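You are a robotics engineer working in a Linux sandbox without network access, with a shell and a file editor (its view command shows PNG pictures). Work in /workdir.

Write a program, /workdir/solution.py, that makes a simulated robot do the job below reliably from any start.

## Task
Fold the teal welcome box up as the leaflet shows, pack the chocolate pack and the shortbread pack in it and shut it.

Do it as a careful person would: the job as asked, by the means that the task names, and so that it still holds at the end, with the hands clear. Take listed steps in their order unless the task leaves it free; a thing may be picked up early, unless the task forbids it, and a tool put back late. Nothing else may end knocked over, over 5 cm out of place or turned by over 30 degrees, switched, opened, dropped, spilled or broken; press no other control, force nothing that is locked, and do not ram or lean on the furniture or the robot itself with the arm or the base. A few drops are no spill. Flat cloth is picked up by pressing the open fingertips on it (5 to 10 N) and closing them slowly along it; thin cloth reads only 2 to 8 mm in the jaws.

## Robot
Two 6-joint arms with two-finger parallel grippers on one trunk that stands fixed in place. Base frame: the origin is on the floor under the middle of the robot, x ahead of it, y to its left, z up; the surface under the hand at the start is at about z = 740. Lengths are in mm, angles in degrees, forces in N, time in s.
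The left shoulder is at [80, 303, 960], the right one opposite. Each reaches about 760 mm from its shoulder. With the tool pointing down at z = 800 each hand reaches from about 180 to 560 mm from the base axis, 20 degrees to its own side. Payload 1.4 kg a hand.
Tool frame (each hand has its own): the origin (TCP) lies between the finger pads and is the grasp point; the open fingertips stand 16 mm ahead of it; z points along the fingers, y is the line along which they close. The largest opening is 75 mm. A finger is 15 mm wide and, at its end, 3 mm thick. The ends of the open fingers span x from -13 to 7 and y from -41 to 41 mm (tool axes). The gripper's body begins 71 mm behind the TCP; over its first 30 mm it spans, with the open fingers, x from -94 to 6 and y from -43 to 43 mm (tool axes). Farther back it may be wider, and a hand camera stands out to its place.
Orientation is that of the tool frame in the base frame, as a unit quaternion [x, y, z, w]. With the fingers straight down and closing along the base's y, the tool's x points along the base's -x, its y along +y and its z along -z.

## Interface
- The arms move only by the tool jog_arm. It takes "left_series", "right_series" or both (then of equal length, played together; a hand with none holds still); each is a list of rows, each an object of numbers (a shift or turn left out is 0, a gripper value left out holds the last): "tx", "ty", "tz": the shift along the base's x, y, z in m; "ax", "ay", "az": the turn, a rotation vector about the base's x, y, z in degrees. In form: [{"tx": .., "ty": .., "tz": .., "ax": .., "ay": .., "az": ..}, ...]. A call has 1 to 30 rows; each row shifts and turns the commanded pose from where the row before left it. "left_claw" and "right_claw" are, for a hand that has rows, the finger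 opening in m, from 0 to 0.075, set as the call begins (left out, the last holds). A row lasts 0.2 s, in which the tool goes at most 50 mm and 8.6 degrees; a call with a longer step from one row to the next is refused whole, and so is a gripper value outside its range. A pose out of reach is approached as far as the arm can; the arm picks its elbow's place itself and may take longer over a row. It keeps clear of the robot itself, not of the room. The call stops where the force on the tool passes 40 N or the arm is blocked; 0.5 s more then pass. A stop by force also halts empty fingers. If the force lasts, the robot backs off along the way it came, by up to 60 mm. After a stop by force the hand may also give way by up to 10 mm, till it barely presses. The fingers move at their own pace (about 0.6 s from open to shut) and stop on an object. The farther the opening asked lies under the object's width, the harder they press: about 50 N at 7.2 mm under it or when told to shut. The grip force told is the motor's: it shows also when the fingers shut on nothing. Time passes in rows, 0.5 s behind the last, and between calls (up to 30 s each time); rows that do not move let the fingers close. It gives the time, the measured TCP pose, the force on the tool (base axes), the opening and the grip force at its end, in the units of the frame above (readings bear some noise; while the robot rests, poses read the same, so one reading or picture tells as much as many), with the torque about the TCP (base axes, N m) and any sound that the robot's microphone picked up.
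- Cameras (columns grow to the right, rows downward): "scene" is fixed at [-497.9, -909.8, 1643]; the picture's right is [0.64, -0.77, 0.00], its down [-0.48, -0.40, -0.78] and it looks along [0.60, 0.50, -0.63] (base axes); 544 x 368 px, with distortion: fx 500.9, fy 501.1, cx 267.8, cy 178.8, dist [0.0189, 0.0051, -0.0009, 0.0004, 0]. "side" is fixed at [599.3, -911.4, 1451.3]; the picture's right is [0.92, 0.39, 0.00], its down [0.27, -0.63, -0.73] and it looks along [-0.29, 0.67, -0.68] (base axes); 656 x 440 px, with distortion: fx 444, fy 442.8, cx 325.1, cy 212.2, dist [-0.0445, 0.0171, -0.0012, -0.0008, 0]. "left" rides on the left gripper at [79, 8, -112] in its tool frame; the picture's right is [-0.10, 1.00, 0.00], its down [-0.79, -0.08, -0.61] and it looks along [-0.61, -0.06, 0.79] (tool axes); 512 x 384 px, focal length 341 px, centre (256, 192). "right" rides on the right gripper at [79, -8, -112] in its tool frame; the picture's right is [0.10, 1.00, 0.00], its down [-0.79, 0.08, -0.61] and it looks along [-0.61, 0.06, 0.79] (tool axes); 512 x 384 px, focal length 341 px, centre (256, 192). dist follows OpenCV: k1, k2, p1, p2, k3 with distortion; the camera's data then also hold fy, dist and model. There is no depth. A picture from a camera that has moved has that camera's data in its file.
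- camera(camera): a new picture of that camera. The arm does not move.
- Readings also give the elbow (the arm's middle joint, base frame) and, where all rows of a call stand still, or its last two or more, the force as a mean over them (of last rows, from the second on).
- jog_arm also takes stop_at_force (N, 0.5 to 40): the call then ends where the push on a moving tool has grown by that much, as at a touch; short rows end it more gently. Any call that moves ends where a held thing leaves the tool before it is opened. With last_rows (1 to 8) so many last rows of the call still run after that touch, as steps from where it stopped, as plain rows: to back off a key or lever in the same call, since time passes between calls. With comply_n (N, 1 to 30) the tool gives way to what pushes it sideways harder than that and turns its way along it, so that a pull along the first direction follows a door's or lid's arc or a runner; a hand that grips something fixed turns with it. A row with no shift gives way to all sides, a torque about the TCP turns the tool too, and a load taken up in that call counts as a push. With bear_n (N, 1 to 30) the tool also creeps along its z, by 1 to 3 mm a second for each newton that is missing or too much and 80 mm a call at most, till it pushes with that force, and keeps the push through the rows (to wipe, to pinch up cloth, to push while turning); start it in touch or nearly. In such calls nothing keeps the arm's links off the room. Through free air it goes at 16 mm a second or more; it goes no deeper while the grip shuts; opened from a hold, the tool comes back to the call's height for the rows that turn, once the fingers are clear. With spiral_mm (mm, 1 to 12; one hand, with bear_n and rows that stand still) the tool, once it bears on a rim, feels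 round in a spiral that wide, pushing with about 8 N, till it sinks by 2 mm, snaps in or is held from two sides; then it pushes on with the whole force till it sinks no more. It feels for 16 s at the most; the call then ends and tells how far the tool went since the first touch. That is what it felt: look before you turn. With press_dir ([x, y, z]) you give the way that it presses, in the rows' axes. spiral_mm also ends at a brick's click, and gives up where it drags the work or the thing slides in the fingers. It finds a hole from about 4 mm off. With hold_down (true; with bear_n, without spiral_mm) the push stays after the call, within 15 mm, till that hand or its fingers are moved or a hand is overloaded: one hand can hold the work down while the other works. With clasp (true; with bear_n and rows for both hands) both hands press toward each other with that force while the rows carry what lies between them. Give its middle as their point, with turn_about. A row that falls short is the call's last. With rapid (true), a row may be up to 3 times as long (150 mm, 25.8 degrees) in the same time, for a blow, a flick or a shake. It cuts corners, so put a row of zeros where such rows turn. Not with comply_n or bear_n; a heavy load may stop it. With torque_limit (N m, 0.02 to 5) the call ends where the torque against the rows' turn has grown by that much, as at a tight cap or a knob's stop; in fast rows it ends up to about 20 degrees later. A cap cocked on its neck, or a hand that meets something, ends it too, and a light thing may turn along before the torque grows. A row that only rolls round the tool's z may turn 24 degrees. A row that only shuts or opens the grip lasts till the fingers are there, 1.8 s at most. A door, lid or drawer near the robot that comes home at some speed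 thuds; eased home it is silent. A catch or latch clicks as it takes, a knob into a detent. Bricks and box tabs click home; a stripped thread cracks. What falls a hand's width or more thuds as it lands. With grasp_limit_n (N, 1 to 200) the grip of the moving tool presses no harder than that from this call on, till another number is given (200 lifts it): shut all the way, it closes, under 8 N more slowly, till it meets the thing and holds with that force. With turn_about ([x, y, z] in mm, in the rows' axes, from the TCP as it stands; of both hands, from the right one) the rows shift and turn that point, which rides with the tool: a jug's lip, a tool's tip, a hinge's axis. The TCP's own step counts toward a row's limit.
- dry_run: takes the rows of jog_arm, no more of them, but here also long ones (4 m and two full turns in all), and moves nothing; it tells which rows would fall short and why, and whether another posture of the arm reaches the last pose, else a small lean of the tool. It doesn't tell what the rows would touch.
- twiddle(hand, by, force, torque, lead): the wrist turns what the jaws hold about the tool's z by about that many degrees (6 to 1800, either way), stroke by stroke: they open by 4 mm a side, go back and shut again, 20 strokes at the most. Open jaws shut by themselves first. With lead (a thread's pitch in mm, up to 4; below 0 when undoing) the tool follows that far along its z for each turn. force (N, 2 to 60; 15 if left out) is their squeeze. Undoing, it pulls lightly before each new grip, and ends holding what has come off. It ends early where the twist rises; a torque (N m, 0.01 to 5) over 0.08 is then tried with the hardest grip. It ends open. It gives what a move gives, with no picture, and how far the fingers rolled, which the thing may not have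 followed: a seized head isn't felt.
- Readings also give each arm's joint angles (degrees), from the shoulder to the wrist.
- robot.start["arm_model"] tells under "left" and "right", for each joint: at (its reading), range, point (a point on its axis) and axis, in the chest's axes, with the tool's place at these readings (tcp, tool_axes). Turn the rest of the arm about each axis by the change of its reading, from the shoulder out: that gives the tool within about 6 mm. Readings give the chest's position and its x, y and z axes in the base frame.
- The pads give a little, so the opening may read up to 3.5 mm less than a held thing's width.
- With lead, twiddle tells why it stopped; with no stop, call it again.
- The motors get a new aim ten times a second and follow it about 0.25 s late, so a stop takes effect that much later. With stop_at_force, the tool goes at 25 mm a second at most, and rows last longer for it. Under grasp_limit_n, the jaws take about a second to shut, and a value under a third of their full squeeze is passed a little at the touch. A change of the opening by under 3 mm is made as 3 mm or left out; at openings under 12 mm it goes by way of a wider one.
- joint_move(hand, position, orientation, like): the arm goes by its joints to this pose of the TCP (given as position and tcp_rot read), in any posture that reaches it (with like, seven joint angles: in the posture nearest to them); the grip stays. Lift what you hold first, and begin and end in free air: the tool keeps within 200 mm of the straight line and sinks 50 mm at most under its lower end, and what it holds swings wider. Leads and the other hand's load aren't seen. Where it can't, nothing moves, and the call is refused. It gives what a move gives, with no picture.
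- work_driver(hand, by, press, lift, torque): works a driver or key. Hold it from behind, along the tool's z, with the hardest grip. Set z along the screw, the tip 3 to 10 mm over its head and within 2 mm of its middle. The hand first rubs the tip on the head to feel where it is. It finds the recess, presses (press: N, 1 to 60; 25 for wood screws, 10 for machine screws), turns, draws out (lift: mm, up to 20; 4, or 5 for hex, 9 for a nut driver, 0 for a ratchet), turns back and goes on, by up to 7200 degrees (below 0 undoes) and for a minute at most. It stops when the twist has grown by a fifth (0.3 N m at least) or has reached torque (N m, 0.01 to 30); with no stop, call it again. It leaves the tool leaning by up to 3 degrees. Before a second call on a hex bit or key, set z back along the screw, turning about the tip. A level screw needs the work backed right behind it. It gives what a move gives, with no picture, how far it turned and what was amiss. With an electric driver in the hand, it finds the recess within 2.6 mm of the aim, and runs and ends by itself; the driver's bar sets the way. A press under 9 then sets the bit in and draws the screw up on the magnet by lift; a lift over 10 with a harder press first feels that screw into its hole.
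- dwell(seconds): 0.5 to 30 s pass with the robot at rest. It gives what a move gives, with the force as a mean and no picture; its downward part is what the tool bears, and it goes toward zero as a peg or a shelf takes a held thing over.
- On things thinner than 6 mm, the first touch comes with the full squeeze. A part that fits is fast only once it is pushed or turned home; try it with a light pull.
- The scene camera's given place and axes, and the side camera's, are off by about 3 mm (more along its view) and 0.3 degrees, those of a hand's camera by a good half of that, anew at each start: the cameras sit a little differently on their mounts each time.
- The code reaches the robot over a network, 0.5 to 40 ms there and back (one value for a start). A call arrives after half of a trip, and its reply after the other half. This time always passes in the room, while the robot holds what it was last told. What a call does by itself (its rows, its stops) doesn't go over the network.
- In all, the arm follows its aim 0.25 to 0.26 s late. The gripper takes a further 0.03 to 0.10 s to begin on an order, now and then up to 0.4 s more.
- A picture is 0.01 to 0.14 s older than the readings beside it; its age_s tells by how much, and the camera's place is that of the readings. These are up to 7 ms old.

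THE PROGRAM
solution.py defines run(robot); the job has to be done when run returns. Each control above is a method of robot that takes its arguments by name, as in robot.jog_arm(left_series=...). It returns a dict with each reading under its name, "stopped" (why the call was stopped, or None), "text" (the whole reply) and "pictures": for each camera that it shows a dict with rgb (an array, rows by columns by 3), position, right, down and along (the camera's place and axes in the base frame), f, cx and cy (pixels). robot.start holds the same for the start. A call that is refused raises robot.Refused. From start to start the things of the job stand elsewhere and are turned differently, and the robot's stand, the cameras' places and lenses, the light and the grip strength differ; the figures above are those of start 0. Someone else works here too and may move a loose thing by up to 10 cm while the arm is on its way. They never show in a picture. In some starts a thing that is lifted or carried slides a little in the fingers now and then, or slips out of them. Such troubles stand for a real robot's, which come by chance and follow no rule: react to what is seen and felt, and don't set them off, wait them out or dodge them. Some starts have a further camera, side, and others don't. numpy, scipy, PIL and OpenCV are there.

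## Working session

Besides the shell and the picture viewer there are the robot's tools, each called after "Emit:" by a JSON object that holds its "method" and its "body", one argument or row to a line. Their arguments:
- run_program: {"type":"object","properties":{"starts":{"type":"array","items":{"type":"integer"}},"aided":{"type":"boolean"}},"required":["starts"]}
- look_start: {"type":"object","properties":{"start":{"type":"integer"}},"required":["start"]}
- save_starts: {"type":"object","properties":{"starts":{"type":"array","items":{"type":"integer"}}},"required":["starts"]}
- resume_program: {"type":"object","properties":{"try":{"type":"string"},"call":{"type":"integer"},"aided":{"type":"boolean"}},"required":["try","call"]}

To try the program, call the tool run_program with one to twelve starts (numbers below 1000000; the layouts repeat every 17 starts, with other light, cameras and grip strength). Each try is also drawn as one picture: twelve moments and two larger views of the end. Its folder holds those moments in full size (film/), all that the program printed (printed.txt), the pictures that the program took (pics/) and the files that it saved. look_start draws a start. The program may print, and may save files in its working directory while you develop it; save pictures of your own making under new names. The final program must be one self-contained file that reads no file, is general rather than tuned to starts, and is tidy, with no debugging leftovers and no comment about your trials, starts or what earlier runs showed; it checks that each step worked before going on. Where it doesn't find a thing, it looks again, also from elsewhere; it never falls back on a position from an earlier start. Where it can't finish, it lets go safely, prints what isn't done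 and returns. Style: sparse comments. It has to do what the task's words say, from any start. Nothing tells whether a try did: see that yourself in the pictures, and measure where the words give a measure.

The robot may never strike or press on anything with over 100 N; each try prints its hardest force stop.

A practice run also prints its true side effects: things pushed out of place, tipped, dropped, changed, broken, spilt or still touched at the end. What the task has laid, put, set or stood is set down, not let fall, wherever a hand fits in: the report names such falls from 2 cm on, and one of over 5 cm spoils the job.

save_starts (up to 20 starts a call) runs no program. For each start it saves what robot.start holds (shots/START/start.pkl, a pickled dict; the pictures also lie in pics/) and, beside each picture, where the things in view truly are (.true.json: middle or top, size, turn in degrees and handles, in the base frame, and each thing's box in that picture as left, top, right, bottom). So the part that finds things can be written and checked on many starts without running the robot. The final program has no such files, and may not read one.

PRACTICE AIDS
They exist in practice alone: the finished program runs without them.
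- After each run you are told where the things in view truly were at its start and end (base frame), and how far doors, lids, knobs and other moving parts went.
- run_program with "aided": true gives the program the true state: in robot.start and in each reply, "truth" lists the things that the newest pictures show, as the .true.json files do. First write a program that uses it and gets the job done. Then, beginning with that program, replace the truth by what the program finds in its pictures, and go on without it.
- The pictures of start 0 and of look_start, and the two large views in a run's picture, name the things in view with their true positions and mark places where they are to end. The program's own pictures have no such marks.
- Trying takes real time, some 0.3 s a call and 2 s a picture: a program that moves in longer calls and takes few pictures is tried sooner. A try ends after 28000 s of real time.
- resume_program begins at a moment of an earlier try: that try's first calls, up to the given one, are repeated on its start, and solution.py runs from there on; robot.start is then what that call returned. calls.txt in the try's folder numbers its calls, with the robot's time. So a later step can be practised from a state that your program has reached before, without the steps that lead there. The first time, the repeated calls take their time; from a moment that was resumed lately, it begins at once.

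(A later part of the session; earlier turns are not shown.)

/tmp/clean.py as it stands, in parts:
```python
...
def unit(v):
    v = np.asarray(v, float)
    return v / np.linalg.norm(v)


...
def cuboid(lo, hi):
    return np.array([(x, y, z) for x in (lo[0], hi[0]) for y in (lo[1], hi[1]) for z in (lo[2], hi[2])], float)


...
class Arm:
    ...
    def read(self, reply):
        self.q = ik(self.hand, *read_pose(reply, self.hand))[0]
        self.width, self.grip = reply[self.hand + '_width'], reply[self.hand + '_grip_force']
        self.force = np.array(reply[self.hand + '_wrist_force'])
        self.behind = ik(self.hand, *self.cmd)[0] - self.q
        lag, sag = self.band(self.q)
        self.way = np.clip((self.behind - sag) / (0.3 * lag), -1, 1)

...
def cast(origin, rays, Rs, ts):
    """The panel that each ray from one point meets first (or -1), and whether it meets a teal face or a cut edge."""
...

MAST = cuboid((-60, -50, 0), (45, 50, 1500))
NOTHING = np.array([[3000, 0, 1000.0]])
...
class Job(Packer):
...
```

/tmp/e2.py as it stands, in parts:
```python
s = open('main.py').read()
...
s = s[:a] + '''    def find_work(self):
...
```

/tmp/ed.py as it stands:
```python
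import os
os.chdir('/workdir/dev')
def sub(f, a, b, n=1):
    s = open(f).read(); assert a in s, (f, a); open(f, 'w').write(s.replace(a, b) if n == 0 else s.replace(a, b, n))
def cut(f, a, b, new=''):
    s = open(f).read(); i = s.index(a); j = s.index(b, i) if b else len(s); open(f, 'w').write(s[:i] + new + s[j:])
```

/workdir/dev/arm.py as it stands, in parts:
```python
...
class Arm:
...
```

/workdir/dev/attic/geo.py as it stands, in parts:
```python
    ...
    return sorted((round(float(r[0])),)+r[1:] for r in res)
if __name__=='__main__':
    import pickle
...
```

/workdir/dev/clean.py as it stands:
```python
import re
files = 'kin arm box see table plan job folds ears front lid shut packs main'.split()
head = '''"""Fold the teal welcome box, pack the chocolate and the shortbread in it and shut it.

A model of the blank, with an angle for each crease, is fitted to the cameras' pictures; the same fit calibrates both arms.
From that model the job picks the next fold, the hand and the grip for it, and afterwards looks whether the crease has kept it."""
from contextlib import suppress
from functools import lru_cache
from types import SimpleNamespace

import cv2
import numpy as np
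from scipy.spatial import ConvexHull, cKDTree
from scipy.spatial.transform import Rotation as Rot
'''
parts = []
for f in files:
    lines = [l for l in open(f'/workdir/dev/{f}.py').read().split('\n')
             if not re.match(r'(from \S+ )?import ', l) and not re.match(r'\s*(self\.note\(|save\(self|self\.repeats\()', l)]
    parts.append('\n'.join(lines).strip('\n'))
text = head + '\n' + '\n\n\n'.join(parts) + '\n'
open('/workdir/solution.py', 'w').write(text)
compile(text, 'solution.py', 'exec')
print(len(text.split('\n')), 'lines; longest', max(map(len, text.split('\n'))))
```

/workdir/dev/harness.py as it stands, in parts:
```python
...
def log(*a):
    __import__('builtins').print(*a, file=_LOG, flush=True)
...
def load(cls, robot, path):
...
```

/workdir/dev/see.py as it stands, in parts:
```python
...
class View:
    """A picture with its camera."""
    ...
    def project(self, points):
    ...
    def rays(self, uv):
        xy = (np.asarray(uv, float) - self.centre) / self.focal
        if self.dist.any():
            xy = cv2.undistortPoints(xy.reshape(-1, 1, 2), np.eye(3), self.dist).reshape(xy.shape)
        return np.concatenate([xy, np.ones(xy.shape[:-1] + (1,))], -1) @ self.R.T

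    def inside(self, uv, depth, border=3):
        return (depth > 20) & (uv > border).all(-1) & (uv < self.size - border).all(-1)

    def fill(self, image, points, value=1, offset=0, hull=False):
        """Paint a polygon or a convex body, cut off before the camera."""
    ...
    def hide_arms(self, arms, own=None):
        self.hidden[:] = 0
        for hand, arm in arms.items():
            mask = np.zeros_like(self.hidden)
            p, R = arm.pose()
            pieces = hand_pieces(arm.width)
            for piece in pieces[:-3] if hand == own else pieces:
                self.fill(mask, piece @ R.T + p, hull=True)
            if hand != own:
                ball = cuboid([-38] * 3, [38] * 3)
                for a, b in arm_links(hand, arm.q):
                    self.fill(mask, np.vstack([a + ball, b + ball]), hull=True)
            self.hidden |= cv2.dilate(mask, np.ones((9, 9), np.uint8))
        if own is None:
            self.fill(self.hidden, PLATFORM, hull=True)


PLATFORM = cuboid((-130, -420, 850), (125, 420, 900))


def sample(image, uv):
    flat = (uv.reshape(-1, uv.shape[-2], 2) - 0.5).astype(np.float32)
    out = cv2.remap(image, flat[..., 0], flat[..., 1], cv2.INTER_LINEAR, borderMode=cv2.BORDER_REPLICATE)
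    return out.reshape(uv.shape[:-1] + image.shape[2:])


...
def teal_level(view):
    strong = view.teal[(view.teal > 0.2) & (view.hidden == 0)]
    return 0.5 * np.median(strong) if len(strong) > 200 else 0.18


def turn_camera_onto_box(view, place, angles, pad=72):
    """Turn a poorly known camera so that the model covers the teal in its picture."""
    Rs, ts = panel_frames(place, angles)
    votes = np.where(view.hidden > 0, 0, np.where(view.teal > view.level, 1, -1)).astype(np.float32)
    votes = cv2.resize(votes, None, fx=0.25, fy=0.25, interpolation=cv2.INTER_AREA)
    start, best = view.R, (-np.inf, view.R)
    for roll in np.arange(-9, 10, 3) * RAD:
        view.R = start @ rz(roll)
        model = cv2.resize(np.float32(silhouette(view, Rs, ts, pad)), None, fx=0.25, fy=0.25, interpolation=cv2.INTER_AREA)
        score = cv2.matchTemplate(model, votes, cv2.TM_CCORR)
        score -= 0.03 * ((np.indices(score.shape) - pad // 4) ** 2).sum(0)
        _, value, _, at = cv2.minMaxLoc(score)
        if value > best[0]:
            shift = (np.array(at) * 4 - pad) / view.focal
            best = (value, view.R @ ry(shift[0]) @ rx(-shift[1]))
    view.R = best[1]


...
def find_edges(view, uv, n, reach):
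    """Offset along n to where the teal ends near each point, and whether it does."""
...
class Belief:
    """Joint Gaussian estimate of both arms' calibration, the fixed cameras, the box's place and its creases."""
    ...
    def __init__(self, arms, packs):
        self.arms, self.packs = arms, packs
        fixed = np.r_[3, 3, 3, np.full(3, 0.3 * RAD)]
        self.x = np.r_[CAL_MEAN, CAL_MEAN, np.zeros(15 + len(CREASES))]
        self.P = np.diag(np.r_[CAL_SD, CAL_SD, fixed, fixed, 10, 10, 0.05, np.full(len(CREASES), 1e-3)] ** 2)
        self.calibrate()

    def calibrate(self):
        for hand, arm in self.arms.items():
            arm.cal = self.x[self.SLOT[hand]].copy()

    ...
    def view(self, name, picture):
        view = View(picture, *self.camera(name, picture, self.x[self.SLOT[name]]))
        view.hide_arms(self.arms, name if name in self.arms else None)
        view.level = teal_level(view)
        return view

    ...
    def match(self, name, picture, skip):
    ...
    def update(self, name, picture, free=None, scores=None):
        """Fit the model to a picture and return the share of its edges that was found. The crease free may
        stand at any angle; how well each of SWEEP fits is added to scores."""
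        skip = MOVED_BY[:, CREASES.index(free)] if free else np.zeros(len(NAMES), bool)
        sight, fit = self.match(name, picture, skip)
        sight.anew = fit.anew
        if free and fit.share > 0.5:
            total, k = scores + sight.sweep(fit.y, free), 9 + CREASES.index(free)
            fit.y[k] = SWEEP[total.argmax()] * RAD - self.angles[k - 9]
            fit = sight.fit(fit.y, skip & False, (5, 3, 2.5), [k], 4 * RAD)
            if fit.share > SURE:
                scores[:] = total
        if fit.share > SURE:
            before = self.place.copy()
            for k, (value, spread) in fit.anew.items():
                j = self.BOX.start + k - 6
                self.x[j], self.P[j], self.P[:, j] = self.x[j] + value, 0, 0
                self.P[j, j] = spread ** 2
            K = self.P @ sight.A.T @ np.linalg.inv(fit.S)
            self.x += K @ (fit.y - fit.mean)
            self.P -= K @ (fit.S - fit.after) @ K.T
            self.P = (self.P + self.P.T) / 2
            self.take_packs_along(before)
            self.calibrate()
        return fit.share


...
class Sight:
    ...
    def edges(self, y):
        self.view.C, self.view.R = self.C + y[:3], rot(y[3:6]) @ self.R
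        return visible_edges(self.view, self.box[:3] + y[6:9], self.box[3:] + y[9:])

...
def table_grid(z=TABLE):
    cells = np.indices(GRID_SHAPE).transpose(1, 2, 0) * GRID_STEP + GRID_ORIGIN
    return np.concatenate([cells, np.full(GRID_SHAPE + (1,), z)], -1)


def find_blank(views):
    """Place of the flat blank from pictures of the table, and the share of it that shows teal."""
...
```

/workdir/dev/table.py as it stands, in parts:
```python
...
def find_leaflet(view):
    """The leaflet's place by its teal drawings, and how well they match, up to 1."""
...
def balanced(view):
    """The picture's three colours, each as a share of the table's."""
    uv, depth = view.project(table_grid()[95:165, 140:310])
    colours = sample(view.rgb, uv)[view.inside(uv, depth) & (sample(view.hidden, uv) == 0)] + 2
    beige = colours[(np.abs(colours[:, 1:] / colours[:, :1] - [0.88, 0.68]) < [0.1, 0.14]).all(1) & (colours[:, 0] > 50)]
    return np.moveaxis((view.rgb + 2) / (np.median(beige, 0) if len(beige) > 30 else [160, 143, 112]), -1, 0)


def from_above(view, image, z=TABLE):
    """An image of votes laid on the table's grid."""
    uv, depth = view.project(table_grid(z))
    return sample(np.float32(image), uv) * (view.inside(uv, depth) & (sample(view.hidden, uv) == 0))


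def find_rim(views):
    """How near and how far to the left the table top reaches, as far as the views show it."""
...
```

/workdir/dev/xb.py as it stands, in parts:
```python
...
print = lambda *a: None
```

```bash
cd /workdir; cp /tmp/final_v1.py solution.py; cut -c1-150 runs/101_start6803/log.txt; ls runs/101_start6803 | tr '\n' ' '
```

```text
3 found  [ 256.  -176.     2.6] 0.52 T 265,-176 y147 
3 leaflet  [ 515.  -273.     0.1] 0.86 T 265,-176 y147 
look 5 left 0.78 [ 255.9 -177.2] 147.5 err  | T 265,-176 y147 
look 7 left 0.66 [ 255.9 -177.2] 147.5 err  | T 265,-176 y147 
look 9 left 0.9 [ 255.6 -176. ] 147.1 err  | T 265,-176 y147 
look 11 left 0.83 [ 256.1 -176.6] 147.3 err  | T 265,-176 y147 
look 13 left 0.96 [ 255.8 -176.4] 147.2 err  | T 265,-176 y147 
look 15 left 0.37 [ 255.8 -176.4] 147.2 err  | T 265,-176 y147 
look 17 left 0.72 [ 255.8 -176.4] 147.2 err  | T 265,-176 y147 
look 18 scene 0.92 [ 262.6 -171.7] 147.4 err  | T 265,-176 y147 
look 20 left 0.63 [ 262.6 -171.7] 147.4 err  | T 265,-176 y147 
look 21 scene 0.93 [ 264.9 -168.4] 147.5 err  | T 265,-176 y147 
look 23 left 0.85 [ 263.2 -169.9] 147.5 err  | T 265,-176 y147 
look 24 scene 0.94 [ 264.2 -168.5] 147.5 err  | T 265,-176 y147 
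look 26 left 0.49 [ 264.2 -168.5] 147.5 err  | T 265,-176 y147 
look 27 scene 0.94 [ 264.6 -168.2] 147.6 err  | T 265,-176 y147 
look 29 left 0.59 [ 264.6 -168.2] 147.6 err  | T 265,-176 y147 
look 30 scene 0.94 [ 265.  -168.2] 147.6 err  | T 265,-176 y147 
look 32 left 0.86 [ 265.4 -168.4] 147.5 err  | T 265,-176 y147 
look 35 right 0.58 [ 265.4 -168.4] 147.5 err  | T 265,-176 y147 
look 37 right 0.65 [ 265.4 -168.4] 147.5 err  | T 265,-176 y147 
look 39 right 0.72 [ 263.1 -168.6] 147.5 err  | T 265,-176 y147 
look 41 right 0.94 [ 262.4 -168.1] 147.5 err  | T 265,-176 y147 
look 43 right 0.86 [ 262.7 -168.3] 147.5 err  | T 265,-176 y147 
look 45 right 1.0 [ 262.7 -168.6] 147.5 err  | T 265,-176 y147 
look 47 right 0.61 [ 262.7 -168.6] 147.5 err  | T 265,-176 y147 
look 48 scene 0.96 [ 263.1 -168.1] 147.6 err  | T 265,-176 y147 
look 50 right 0.65 [ 263.1 -168.1] 147.6 err  | T 265,-176 y147 
look 51 scene 0.96 [ 263.3 -167.9] 147.6 err  | T 265,-176 y147 
look 53 right 0.98 [ 263.9 -168.4] 147.5 err  | T 265,-176 y147 
look 54 scene 0.96 [ 263.9 -168. ] 147.6 err  | T 265,-176 y147 
look 56 right 0.7 [ 263.9 -168. ] 147.6 err  | T 265,-176 y147 
look 57 scene 0.92 [ 264.2 -168.1] 147.5 err  | T 265,-176 y147 
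look 59 right 0.62 [ 264.2 -168.1] 147.5 err  | T 265,-176 y147 
look 60 scene 0.95 [ 264.4 -168. ] 147.5 err  | T 265,-176 y147 
look 62 right 0.66 [ 264.4 -168. ] 147.5 err  | T 265,-176 y147 
look 63 scene 0.93 [ 264.6 -168.1] 147.4 err  | T 265,-176 y147 
69 found  [ 264.  -176.     2.6] 0.57 T 265,-176 y147 
69 leaflet  [ 515.  -273.     0.1] 0.86 T 265,-176 y147 
look 72 left 0.92 [ 262.3 -176.8] 148.0 err  | T 265,-176 y147 
look 74 left 0.75 [ 261.4 -175.7] 147.7 err  | T 265,-176 y147 
look 76 left 0.62 [ 261.4 -175.7] 147.7 err  | T 265,-176 y147 
look 78 left 0.55 [ 261.4 -175.7] 147.7 err  | T 265,-176 y147 
look 80 left 0.78 [ 261.9 -176.3] 147.8 err  | T 265,-176 y147 
look 82 left 0.75 [ 261.8 -175.6] 147.6 err  | T 265,-176 y147 
look 84 left 0.5 [ 261.8 -175.6] 147.6 err  | T 265,-176 y147 
look 85 scene 0.93 [ 265.8 -168.5] 147.4 err  | T 265,-176 y147 
look 87 left 0.46 [ 265.8 -168.5] 147.4 err  | T 265,-176 y147 
look 88 scene 0.94 [ 267.2 -167.4] 147.5 err  | T 265,-176 y147 
look 90 left 1.0 [ 265.1 -168.3] 147.6 err  | T 265,-176 y147 
look 91 scene 0.94 [ 265.8 -167.9] 147.5 err  | T 265,-176 y147 
look 93 left 0.84 [ 266.6 -168.5] 147.5 err  | T 265,-176 y147 
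look 96 right 0.63 [ 266.6 -168.5] 147.5 err  | T 265,-176 y147 
look 98 right 0.68 [ 266.6 -168.5] 147.5 err  | T 265,-176 y147 
look 100 right 0.99 [ 264.5 -168.7] 147.5 err  | T 265,-176 y147 
look 102 right 0.95 [ 263.8 -168.6] 147.5 err  | T 265,-176 y147 
look 104 right 0.74 [ 264.  -168.7] 147.5 err  | T 265,-176 y147 
look 106 right 1.0 [ 264.  -168.7] 147.5 err  | T 265,-176 y147 
look 108 right 1.0 [ 263.6 -168.6] 147.5 err  | T 265,-176 y147 
look 110 right 0.72 [ 263.7 -168.6] 147.5 err  | T 265,-176 y147 
look 111 scene 0.96 [ 264.2 -168.3] 147.5 err  | T 265,-176 y147 
111 leaflet  [ 527.  -258.     0.1] 0.86 T 265,-176 y147 
120 rim  [156. 152.] T 265,-176 y147 
120 sight  chocolate 0.94 err [ 3. 14.  0.] 0 true [357.0, 145.0, 749.0] y165 t0 T 265,-176 y147 
120 sight  shortbread 0.49 err [-0.  9.  0.] 0 true [207.0, 174.0, 750.0] y28 t0 T 265,-176 y147 
122 sight  shortbread 0.73 err [-2.  9.  0.] 0 true [207.0, 174.0, 750.0] y28 t0 T 265,-176 y147 
124 sight  shortbread 0.91 err [-0.  9.  0.] -1 true [207.0, 174.0, 750.0] y28 t0 T 265,-176 y147 
== checkpoint cal call 124 t 213.9
fixtures [ 516.  -467.7  744. ] [ 732.7  -38.1 1003.8] rim [156. 152.]
cal {'left': array([ 0.5,  0.3,  0.3,  0.6, -0.5,  1.6,  3.4,  6.7,  0.6]), 'right': array([ 0.1, -0.1,  0.4,  3.5, -0.4,  1.2, 15.1,  7.2, -0.4])}
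cpu 40 calls 124 time 213.9
calls.txt ck_cal.pkl film film.png log.txt pics printed.txt rimviews.pkl solution.py trace.pkl v005.pkl v007.pkl v009.pkl v011.pkl v013.pkl v015.pkl v017.pkl v018.pkl v020.pkl v021.pkl v023.pkl v024.pkl v026.pkl v027.pkl v029.pkl v030.pkl v032.pkl v035.pkl v037.pkl v039.pkl v041.pkl v043.pkl v045.pkl v047.pkl v048.pkl v050.pkl v051.pkl v053.pkl v054.pkl v056.pkl v057.pkl v059.pkl v060.pkl v062.pkl v063.pkl v072.pkl v074.pkl v076.pkl v078.pkl v080.pkl v082.pkl v084.pkl v085.pkl v087.pkl v088.pkl v090.pkl v091.pkl v093.pkl v096.pkl v098.pkl v100.pkl v102.pkl v104.pkl v106.pkl v108.pkl v110.pkl v111.pkl 
```

```bash
cd /workdir; cat > /tmp/rim.py <<'E'
import sys,pickle
sys.path.insert(0,'/workdir')
import numpy as np, solution as S, cv2
vs=[]
for d in pickle.load(open('/workdir/runs/101_start6803/rimviews.pkl','rb')):
    v=S.View.__new__(S.View); v.__dict__.update(d); vs.append(v)
rows=[[],[],[]]
for v in vs:
    red,green,blue=S.balanced(v)
    ref=(v.rgb[50,50]+2)/np.array([red[50,50],green[50,50],blue[50,50]])
    beige=(np.abs(blue/red-0.97)<0.14)&(np.abs(green/red-1)<0.06)&(red>0.35)
    print(np.round(v.C),'ref',ref.round(), [v.rgb[y,x].round() for x,y in ((256,30),(256,150),(60,60),(450,60))])
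    rows[0].append(cv2.resize(np.uint8(v.rgb[...,::-1]),(400,300)))
    rows[1].append(cv2.resize(np.uint8(np.dstack([beige*255]*3)),(400,300)))
    g=S.from_above(v,np.where(beige,1,np.where(v.teal>v.level,0,-1)))
    rows[2].append(cv2.resize(np.uint8(np.dstack([(g[::-1,::-1]+1)*127]*3)),(400,300)))
cv2.imwrite('/tmp/m1.png',np.vstack([np.hstack(r) for r in rows]))
print(S.find_rim(vs))
E
python3 /tmp/rim.py
```

```text
[ 280. -173. 1111.] ref [192. 179. 150.] [array([95., 87., 70.], dtype=float32), array([ 57., 117., 114.], dtype=float32), array([78., 77., 76.], dtype=float32), array([78., 45., 28.], dtype=float32)]
[ 230.  140. 1091.] ref [119. 105.  87.] [array([139., 134., 112.], dtype=float32), array([181., 179., 155.], dtype=float32), array([ 55., 110., 109.], dtype=float32), array([77., 78., 80.], dtype=float32)]
[ 370.  388. 1093.] ref [160. 143. 112.] [array([166., 166., 141.], dtype=float32), array([159., 155., 133.], dtype=float32), array([148., 146., 122.], dtype=float32), array([155., 152., 131.], dtype=float32)]
[ 483.  112. 1075.] ref [108.  93.  85.] [array([174., 170., 144.], dtype=float32), array([173., 170., 145.], dtype=float32), array([117., 112.,  94.], dtype=float32), array([171., 169., 145.], dtype=float32)]
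[156. 152.]
```

View /tmp/m1.png

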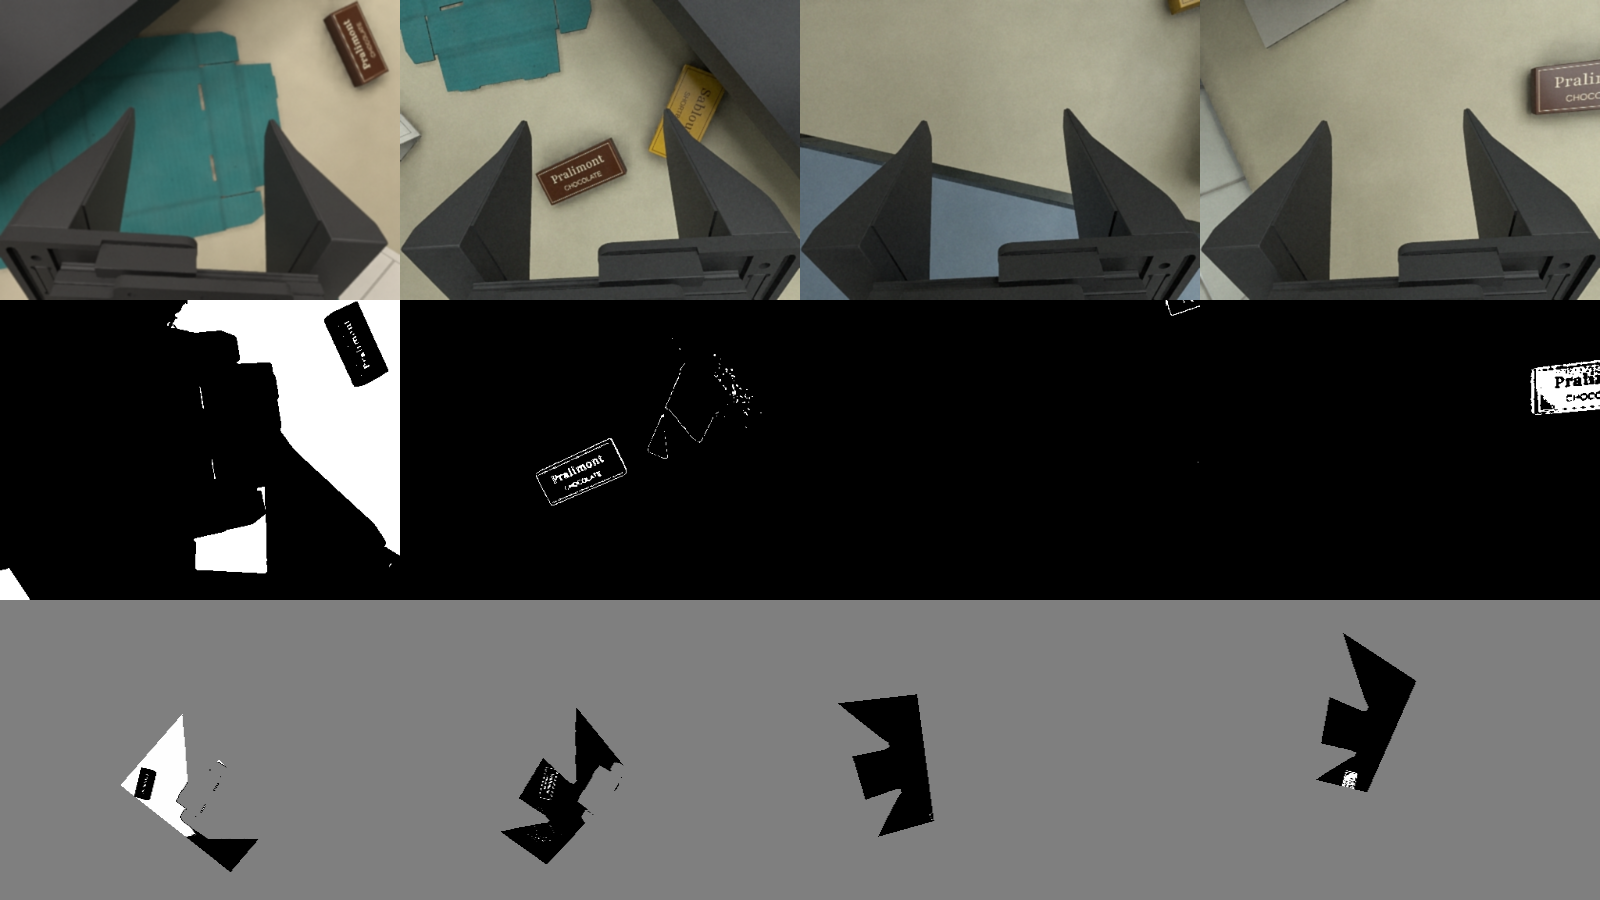

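```bash
cd /workdir; cat > /tmp/cast.py <<'E'
import sys,pickle,glob,json,os
sys.path.insert(0,'/workdir')
import numpy as np, solution as S, cv2
np.set_printoptions(suppress=True,precision=3,linewidth=160)
def load(f):
    pic=json.load(open(f[:-3]+'json')); pic={a:(np.array(b) if isinstance(b,list) else b) for a,b in pic.items()}
    pic['rgb']=cv2.imread(f)[...,::-1]; return pic
seen={}
for d in sorted(glob.glob('/workdir/runs/*_start*/'))[::-1]:
    n=int(d.split('start')[1][:-1])
    for cam in ('left','right','scene'):
        fs=sorted(glob.glob(d+f'pics/*_{cam}.png'))[:7]
        if (n,cam) in seen or len(fs)<2 or not os.path.basename(fs[0]).startswith('000'): continue
        cs=[]
        for f in fs:
            v=S.View(load(f)); uv,depth=v.project(S.table_grid()[95:165,140:310])
            ok=v.inside(uv,depth)
            if cam!='scene': ok&=(uv[...,1]<140)
            c=S.sample(v.rgb,uv)[ok]+2
            cs.append(c[(c[:,1]<1.25*c[:,0])&(c[:,2]<0.97*c[:,1])&(c[:,0]>70)])
        c=np.vstack(cs)
        if len(c)>200: seen[n,cam]=np.r_[np.median(c[:,1:]/c[:,:1],0),np.median(c[:,0])]
pickle.dump(seen,open('/tmp/cast.pkl','wb'))
for cam in ('left','right','scene'):
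    a=np.array([v for (n,c),v in seen.items() if c==cam]); a=np.c_[a,a[:,1]/a[:,0]]
    print(cam,len(a),'mean',a.mean(0),'sd',a.std(0),'min',a.min(0),'max',a.max(0))
a=sorted(seen.items(),key=lambda kv:-kv[1][1])
print([(k,v.round(2)) for k,v in a[:10]]); print([(k,v.round(2)) for k,v in a[-6:]])
E
python3 /tmp/cast.py; grep -n "balanced" -A1 dev/table.py | cut -c1-190
```

```text
left 70 mean [  0.914   0.725 171.8     0.792] sd [ 0.025  0.042 18.941  0.028] min [  0.86    0.644 125.909   0.743] max [  0.986   0.842 225.054   0.855]
right 70 mean [  0.914   0.726 176.077   0.793] sd [ 0.025  0.044 19.953  0.03 ] min [  0.863   0.631 130.57    0.729] max [  0.991   0.875 231.536   0.882]
scene 70 mean [  0.917   0.731 173.586   0.796] sd [ 0.028  0.044 18.725  0.029] min [  0.845   0.62  128.38    0.734] max [  0.993   0.871 223.775   0.884]
[((1714, 'right'), array([  0.99,   0.87, 206.29], dtype=float32)), ((1732, 'scene'), array([  0.99,   0.87, 177.79], dtype=float32)), ((6803, 'left'), array([  0.99,   0.84, 175.27], dtype=float32)), ((7, 'scene'), array([  0.97,   0.83, 150.87], dtype=float32)), ((1702, 'right'), array([  0.98,   0.83, 152.4 ], dtype=float32)), ((1702, 'scene'), array([  0.97,   0.82, 169.84], dtype=float32)), ((5107, 'scene'), array([  0.98,   0.82, 135.58], dtype=float32)), ((1732, 'left'), array([  0.96,   0.82, 180.04], dtype=float32)), ((1718, 'right'), array([  0.99,   0.82, 130.57], dtype=float32)), ((1714, 'left'), array([  0.96,   0.81, 168.73], dtype=float32))]
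[((0, 'scene'), array([  0.86,   0.66, 140.79], dtype=float32)), ((3401, 'scene'), array([  0.88,   0.66, 178.42], dtype=float32)), ((1709, 'right'), array([  0.9 ,   0.65, 209.33], dtype=float32)), ((5104, 'left'), array([  0.86,   0.64, 165.29], dtype=float32)), ((13, 'right'), array([  0.86,   0.63, 175.6 ], dtype=float32)), ((5104, 'scene'), array([  0.85,   0.62, 173.56], dtype=float32))]
43:def balanced(view):
44-    """The picture's three colours, each as a share of the table's."""
--
61:        red, green, blue = balanced(view)
62-        beige = (np.abs(blue / red - 0.97) < 0.14) & (np.abs(green / red - 1) < 0.06) & (red > 0.35)
--
82:    red, green, blue = balanced(view) * np.array([1, 0.89, 0.7])[:, None, None]
83-    hue, depth = (green - blue) / np.maximum(red - blue, 0.02), (red - blue) / (red + blue)
```

```bash
cd /workdir; cat > /tmp/edges.py <<'E'
import sys,pickle,glob,json,os
sys.path.insert(0,'/workdir')
import numpy as np, solution as S, cv2
def belief(f):
    name,pic,arms,x,P,truth=pickle.load(open(f,'rb'))
    A={}
    for h,a in arms.items():
        A[h]=S.Arm.__new__(S.Arm); A[h].__dict__.update(a)
    b=S.Belief(A,{}); b.x,b.P=x,P; b.calibrate()
    return b,name,pic
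if __name__=='__main__':
    ims=[]
    for n in sys.argv[2:]:
        b,name,pic=belief(f'/workdir/runs/{sys.argv[1]}/v{n}.pkl')
        sight,fit=b.match(name,pic,np.zeros(len(S.NAMES),bool))
        uv,nn,J,panel=sight.edges(fit.y)
        off,found=S.find_edges(sight.view,uv,nn,np.full(len(uv),2.5))
        im=np.ascontiguousarray(np.uint8(255*(pic['rgb'][...,::-1]/255.)**0.6)); im[sight.view.hidden>0,0]=160
        for p,o,f in zip(uv,off,found): cv2.circle(im,tuple(int(v) for v in p),2,(0,255,0) if f and abs(o)<1.2 else (0,160,255) if f else (0,0,255),-1)
        cv2.putText(im,f'{n} {name} {fit.share:.2f}',(4,20),0,0.7,(0,255,255),2); ims.append(cv2.resize(im,(480,360)))
    cv2.imwrite('/tmp/m1.png',np.vstack([np.hstack(ims[k:k+3]) for k in range(0,len(ims),3)]))
E
python3 /tmp/edges.py 101_start6803 007 015 026 035 047 059 084 087 096
```

```text
(no output)
```

View /tmp/m1.png

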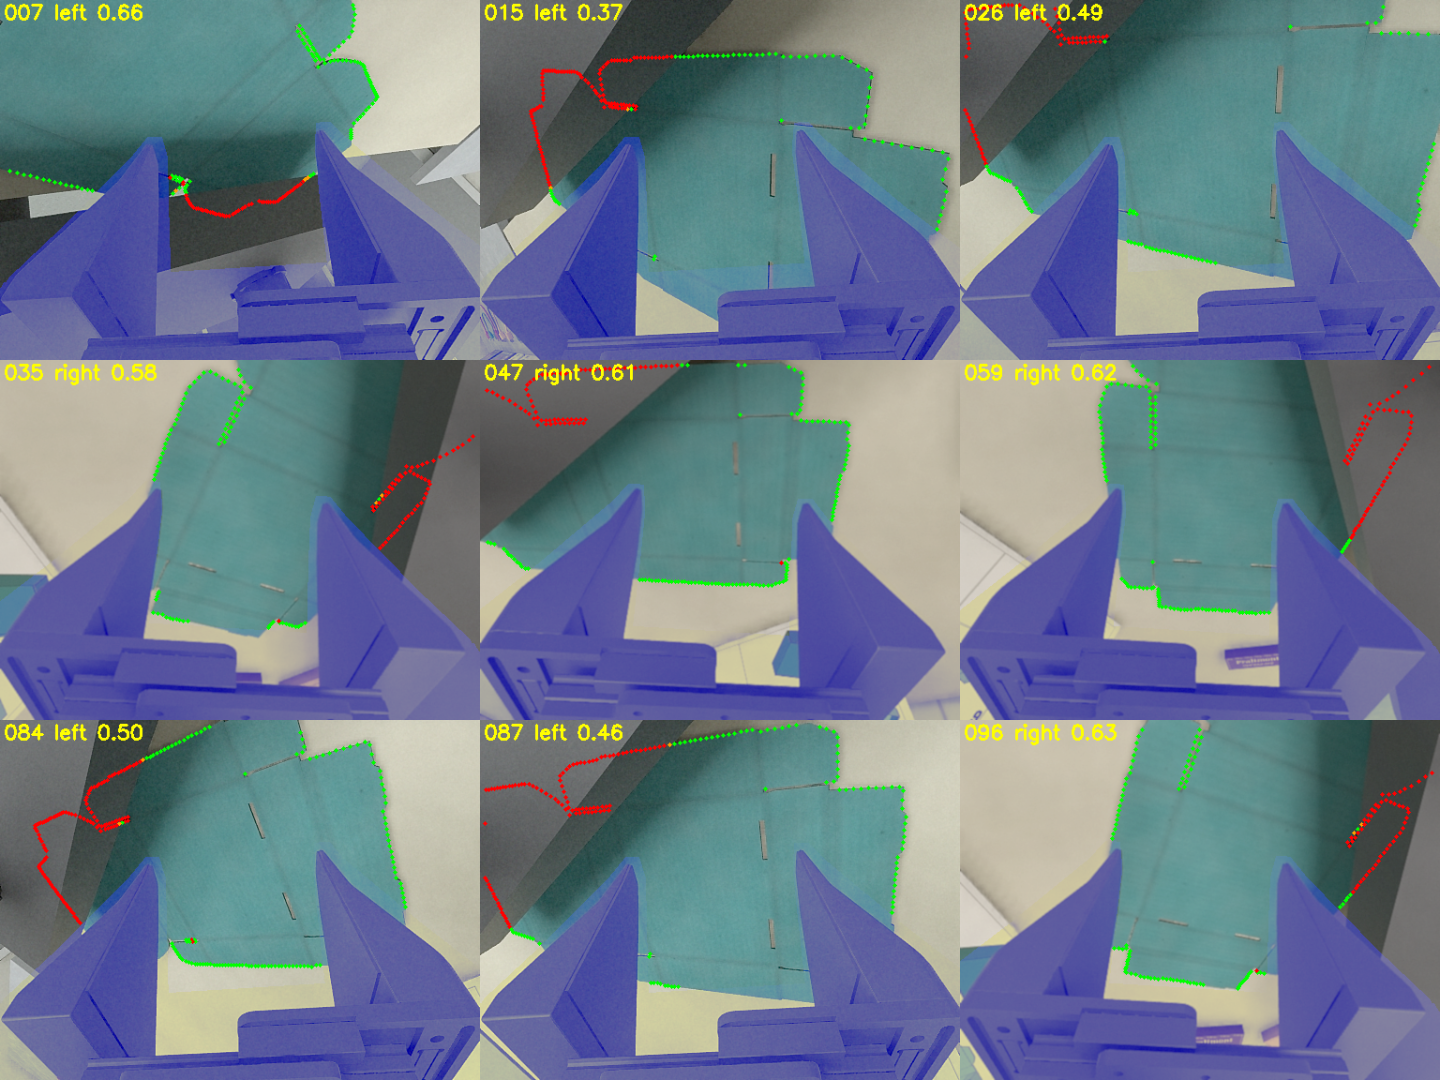

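```bash
cd /workdir/dev; cat > /tmp/e4.py <<'E'
exec(open('/tmp/ed.py').read())
sub('see.py', """        if own is None:
            self.fill(self.hidden, PLATFORM, hull=True)
""", """        self.fill(self.hidden, PLATFORM, hull=True)
""")
E
python3 /tmp/e4.py; python3 clean.py; python3 /tmp/edges.py 101_start6803 007 015 026 035 047 059 084 087 096; cp /tmp/final_v1.py ../solution.py; grep -n "def table_grid" -B3 -A3 *.py | cut -c1-150; grep -n "balanced\|\.view(" *.py | grep -v "^x\|^X\|^off\|^G\|^M" | cut -c1-170
```

```text
2696 lines; longest 160
see.py-383-GRID_ORIGIN, GRID_STEP, GRID_SHAPE = np.array([-100.0, -900.0]), 4.0, (300, 420)
see.py-384-
see.py-385-
see.py:386:def table_grid(z=TABLE):
see.py-387-    cells = np.indices(GRID_SHAPE).transpose(1, 2, 0) * GRID_STEP + GRID_ORIGIN
see.py-388-    return np.concatenate([cells, np.full(GRID_SHAPE + (1,), z)], -1)
see.py-389-
job.py:109:        view = belief.view(hand, blank)
job.py:152:            return self.belief.view(hand, self.picture(hand))
main.py:20:        scenes = [self.belief.view('scene', start['scene'])]
main.py:26:                    others.append(self.belief.view(hand, self.picture(hand)))
main.py:29:            scenes = [scenes[0], self.belief.view('scene', self.picture('scene'))]
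main.py:31:                others.append(self.belief.view('side', self.picture('side')))
packs.py:63:                self.sight_pack(name, [self.peer('left', at, 360, OVERVIEW), self.belief.view('scene', self.picture('scene'))])
see.py:323:        self.view, self.box, self.A = belief.view(name, picture), belief.x[belief.BOX].copy(), belief.sensitivity(name, picture)
table.py:43:def balanced(view):
table.py:61:        red, green, blue = balanced(view)
table.py:82:    red, green, blue = balanced(view) * np.array([1, 0.89, 0.7])[:, None, None]
```

View /tmp/m1.png

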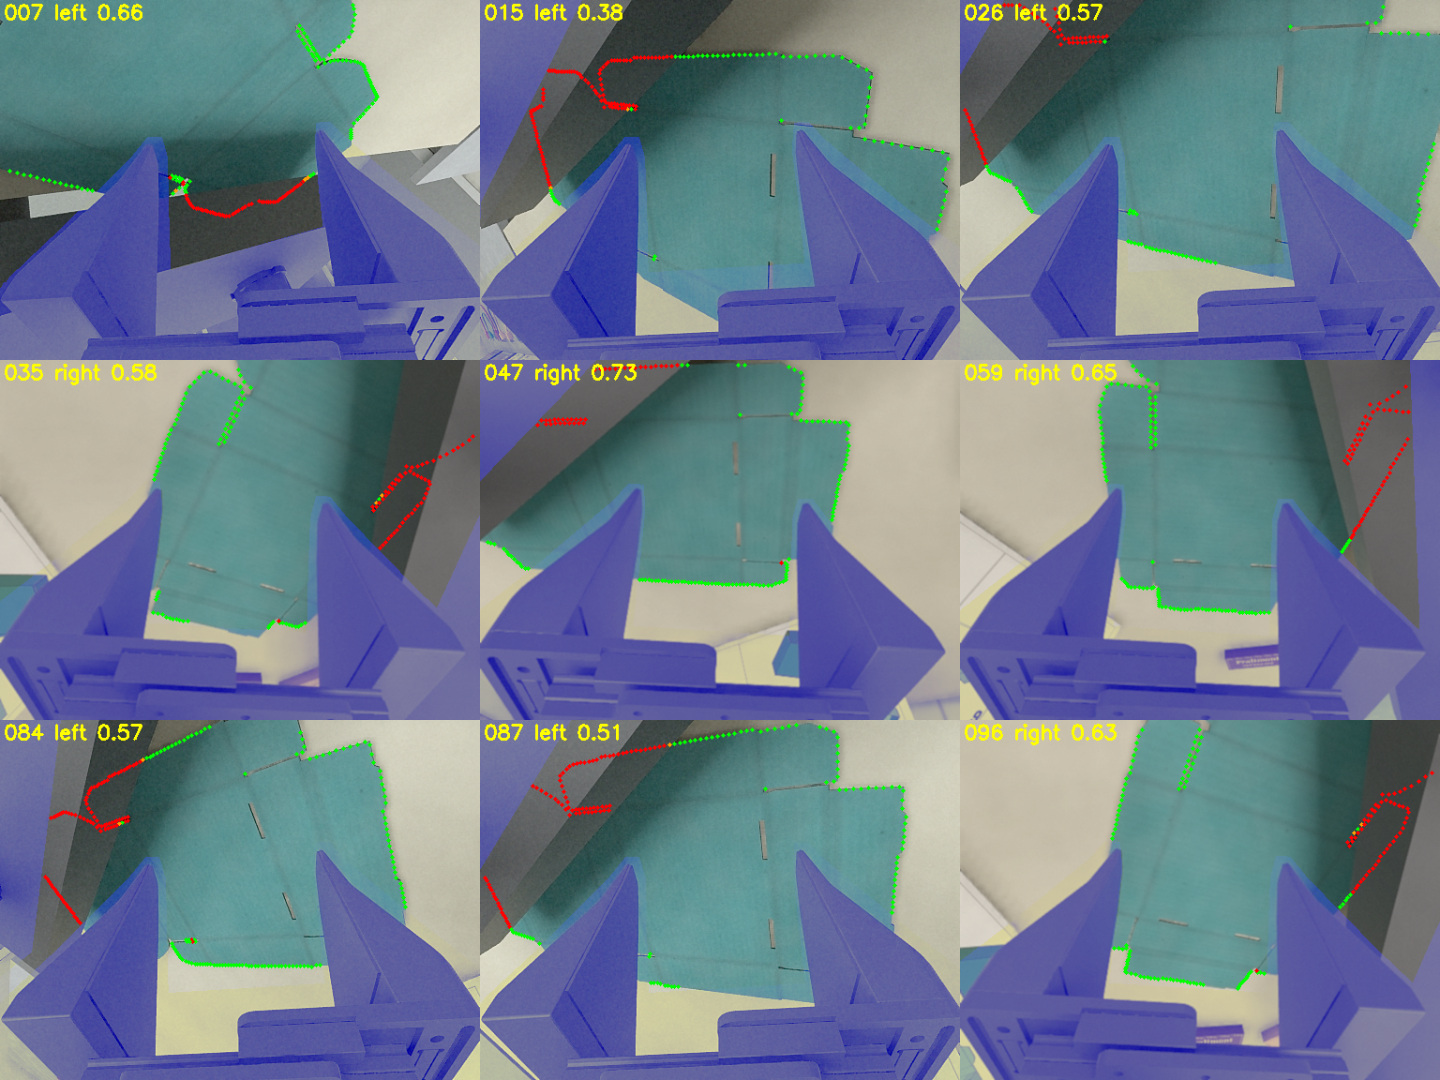

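```bash
cd /workdir/dev; cat > /tmp/plat.py <<'E'
import sys; sys.path.insert(0,'/tmp')
from edges import *
xs,zs=np.arange(100,200,2.),np.arange(780,960,2.)
tot=np.zeros((len(xs),len(zs)))
for f in sorted(glob.glob('/workdir/runs/101_start6803/v*.pkl')):
    b,name,pic=belief(f)
    if name=='scene': continue
    sight,fit=b.match(name,pic,np.zeros(len(S.NAMES),bool)); sight.edges(fit.y); v=sight.view
    g=np.log(v.rgb.mean(-1)+8); g=cv2.GaussianBlur(g,(0,0),1.5); m=np.minimum(np.hypot(*np.gradient(g)),0.03).astype(np.float32)
    P=np.stack(np.meshgrid(xs,zs,np.arange(-400,400,10.),indexing='ij'),-1)[...,[0,2,1]]
    uv,d=v.project(P); ok=v.inside(uv,d)&(uv[...,1]<150)
    tot+=(S.sample(m-0.006,uv)*ok).sum(-1)
for k in range(4):
    i,j=np.unravel_index(tot.argmax(),tot.shape); print(xs[i],zs[j],tot[i,j].round(1)); tot[max(i-8,0):i+9,max(j-8,0):j+9]=0
E
python3 /tmp/plat.py; sed -n 50,60p plan.py; sed -n 78,90p plan.py
```

```text
162.0 796.0 6.4
192.0 780.0 5.3
192.0 798.0 4.7
198.0 820.0 4.0
        self.things, self.brushed, self.fixtures = cKDTree(things), cKDTree(brushed), cKDTree(fixtures)

    def guarded(self, q, width):
        """Distance of a commanded pose from where the robot's own guard would hold it back."""
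        p, R = fk(self.arm.hand, q)
        local = hand_cloud(round(width))
        return min(box_distance(local[local[:, 0] < 8] @ R.T + p, PLATFORM) - 43,
                   box_distance(local[local[:, 0] >= 8] @ R.T + p, PLATFORM) - 29)

    def rate(self, poses):
        """How well the hand fits into these poses (position, axes, opening, push): 1 is roomy, under 0 it does not."""
    def gaps(self, q, width):
        """Distances to the work and the table, and to the robot and the furniture."""
        p, R = real_fk(self.arm.hand, q, self.arm.cal)
        cloud, spine = hand_cloud(round(width)) @ R.T + p, arm_spine(self.arm.hand, q)

        def near(tree, points, bound=70):
            return min(tree.query(points, distance_upper_bound=bound)[0].min(), bound)
        work = min(near(self.things, cloud), cloud[:, 2].min() - TABLE)
        rest = min(near(self.other_hand, cloud), near(self.other_arm, cloud, 112) - 42, near(self.other_hand, spine, 112) - 42,
                   near(self.other_arm, spine, 154) - 84, near(self.fixtures, cloud), near(self.fixtures, spine, 112) - 42,
                   box_distance(cloud, PLATFORM) - 12, self.guarded(q, width) + 15, box_distance(cloud, MAST), box_distance(spine, MAST) - 42)
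        return work, rest
```

```bash
cd /workdir/dev; cat > /tmp/plat.py <<'E'
import sys; sys.path.insert(0,'/tmp')
from edges import *
def tri(pts):
    A,B=[],[]
    for n,(u,v_) in pts:
        b,name,pic=belief(f'/workdir/runs/101_start6803/v{n}.pkl')
        sight,fit=b.match(name,pic,np.zeros(len(S.NAMES),bool)); sight.edges(fit.y); v=sight.view
        r=v.rays(np.array([u,v_])*512/480); nrm=S.unit([r[2],-r[0]])
        A.append(nrm); B.append(nrm@v.C[[0,2]]); print(n,v.C.round(),(r/np.linalg.norm(r)).round(2))
    A,B=np.array(A),np.array(B); s=np.linalg.lstsq(A,B,rcond=None)[0]; print(s.round(),(A@s-B).round(1))
tri([('015',(198,57)),('035',(378,140)),('087',(208,25)),('084',(142,40)),('007',(300,182)),('047',(10,180)),('026',(148,40))])
tri([('015',(150,0)),('035',(450,20)),('087',(100,40)),('084',(100,10)),('007',(250,243))])
E
python3 /tmp/plat.py
```

```text
015 [235.  58. 957.] [-0.36 -0.59 -0.72]
035 [ 281. -406. 1038.] [-0.37  0.53 -0.76]
087 [ 231.   22. 1023.] [-0.24 -0.33 -0.91]
084 [ 275.   78. 1015.] [-0.39 -0.54 -0.75]
007 [ 376. -108.  948.] [-0.63 -0.66 -0.42]
047 [ 162.   27. 1063.] [ 0.01 -0.83 -0.56]
026 [ 244.  -13. 1003.] [-0.31 -0.53 -0.79]
[169. 812.] [-5.8  1.3  5.6 -1.2  1.1 -1.4  0.5]
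015 [235.  58. 957.] [-0.52 -0.57 -0.63]
035 [ 281. -406. 1038.] [-0.52  0.25 -0.82]
087 [ 231.   22. 1023.] [-0.38 -0.54 -0.75]
084 [ 275.   78. 1015.] [-0.5  -0.52 -0.7 ]
007 [ 376. -108.  948.] [-0.79 -0.51 -0.34]
[153. 853.] [-3.2  7.2 -7.2  4.  -1. ]
```

```bash
cd /workdir/dev; cat > /tmp/e5.py <<'E'
exec(open('/tmp/ed.py').read())
sub('see.py', "        self.fill(self.hidden, PLATFORM, hull=True)\n", "        self.fill(self.hidden, DECK, hull=True)\n")
sub('see.py', "PLATFORM = cuboid((-130, -420, 850), (125, 420, 900))\n", "DECK = cuboid((-130, -420, 795), (167, 420, 858))\nBEIGE = np.array([174.0, 159, 126])\n")
sub('plan.py', "MAST = cuboid(", "PLATFORM = cuboid((-130, -420, 850), (125, 420, 900))\nMAST = cuboid(")
sub('see.py', '''def turn_camera_onto_box(''', '''def table_colour(view, usual, slack):
    """The middle of those colours on the table whose tint is near the usual one."""
    uv, depth = view.project(table_grid()[95:165, 140:310])
    colours = sample(view.rgb, uv)[view.inside(uv, depth) & (sample(view.hidden, uv) == 0)] + 2
    beige = colours[(np.abs(colours[:, 1:] / colours[:, :1] - usual[1:] / usual[0]) < slack).all(1) & (colours[:, 0] > 50)]
    return np.median(beige, 0) if len(beige) > 30 else usual


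def turn_camera_onto_box(''')
sub('see.py', "        self.arms, self.packs = arms, packs\n", "        self.arms, self.packs, self.beiges = arms, packs, {name: [] for name in self.SLOT}\n")
sub('see.py', "        view.level = teal_level(view)\n", "        view.level, view.beige = teal_level(view), np.median(self.beiges[name] or [BEIGE], 0)\n")
sub('see.py', "        sight.anew = fit.anew\n", """        sight.anew = fit.anew
        if len(self.beiges[name]) < 7:
            self.beiges[name].append(table_colour(sight.view, BEIGE, (0.13, 0.2)))
""")
s=open('table.py').read(); a=s.index("    uv, depth = view.project(table_grid()[95:165, 140:310])"); b=s.index("\n\ndef from_above")
open('table.py','w').write(s[:a]+"    return np.moveaxis((view.rgb + 2) / table_colour(view, view.beige, (0.05, 0.09)), -1, 0)\n"+s[b:])
E
python3 /tmp/e5.py; python3 clean.py; cp ../solution.py /tmp/new_sol.py; python3 /tmp/edges.py 101_start6803 007 015 026 035 047 059 084 087 018; 
cat > /tmp/lf4.py <<'E'
import sys,pickle,glob,json,os
sys.path.insert(0,'/tmp')
import numpy as np, new_sol as S, final_v1 as O, cv2
np.set_printoptions(suppress=True)
class R: pass
ims=[]
for n in range(17):
    st=pickle.load(open(f'/workdir/shots/{n}/start.pkl','rb')); r=R(); r.start=st; out=[]
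    for M in (O,S):
        j=M.Job(r); v=j.belief.view('scene',st['pictures']['scene'])
        b,sh=M.find_blank([v]); pl,m=M.find_leaflet(v); out.append(f'{np.round(b,2)} {sh:.2f} leaflet {m:.2f}')
    print(n,' | '.join(out))
    if n in (0,3,7,8,12,15):
        im=np.ascontiguousarray(st['pictures']['scene']['rgb'][...,::-1]); im[v.hidden>0,0]=200; ims.append(cv2.resize(im,(480,325)))
cv2.imwrite('/tmp/m2.png',np.vstack([cv2.imread('/tmp/m1.png'),np.hstack(ims[:3]),np.hstack(ims[3:])]))
E
python3 /tmp/lf4.py; cp /tmp/final_v1.py ../solution.py
```

```text
2705 lines; longest 160
0 [ 336.   -304.      2.83] 0.81 leaflet 0.60 | [ 336.   -304.      2.83] 0.84 leaflet 0.60
1 [436.   -32.     3.35] 0.95 leaflet 0.91 | [436.   -32.     3.35] 0.95 leaflet 0.91
2 [ 424.   -180.      2.72] 0.98 leaflet 0.94 | [ 424.   -180.      2.72] 0.98 leaflet 0.94
3 [ 268.   -180.      2.57] 0.55 leaflet 0.94 | [ 268.   -180.      2.57] 0.64 leaflet 0.94
4 [ 428.  -212.     3.3] 0.84 leaflet 0.92 | [ 428.  -212.     3.3] 0.84 leaflet 0.92
5 [492.    -4.     3.25] 0.82 leaflet 0.87 | [492.    -4.     3.25] 0.82 leaflet 0.87
6 [ 456.   -232.      2.93] 1.02 leaflet 0.96 | [ 456.   -232.      2.93] 1.02 leaflet 0.96
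7 [308.    -8.     3.61] 0.46 leaflet 0.78 | [308.    -8.     3.61] 0.47 leaflet 0.78
8 [444.   -60.     3.56] 0.77 leaflet 0.97 | [444.   -60.     3.56] 0.77 leaflet 0.97
9 [ 348.   -200.      3.77] 0.96 leaflet 0.97 | [ 348.   -200.      3.77] 0.97 leaflet 0.97
10 [356.   -36.     3.09] 0.96 leaflet 0.94 | [356.   -36.     3.09] 0.95 leaflet 0.94
11 [ 460.   -228.      3.04] 0.89 leaflet 0.91 | [ 460.   -228.      3.04] 0.89 leaflet 0.91
12 [ 460.   -204.      3.61] 0.60 leaflet 0.96 | [ 460.   -204.      3.61] 0.60 leaflet 0.96
13 [ 408.   -304.      2.93] 0.99 leaflet 0.90 | [ 408.   -304.      2.93] 0.99 leaflet 0.90
14 [ 412.   -296.      2.83] 1.02 leaflet 0.94 | [ 412.   -296.      2.83] 1.02 leaflet 0.94
15 [ 392.  -184.     3.4] 1.01 leaflet 0.94 | [ 392.  -184.     3.4] 1.01 leaflet 0.94
16 [ 400.   -240.      3.46] 0.95 leaflet 0.92 | [ 400.   -240.      3.46] 0.95 leaflet 0.92
```

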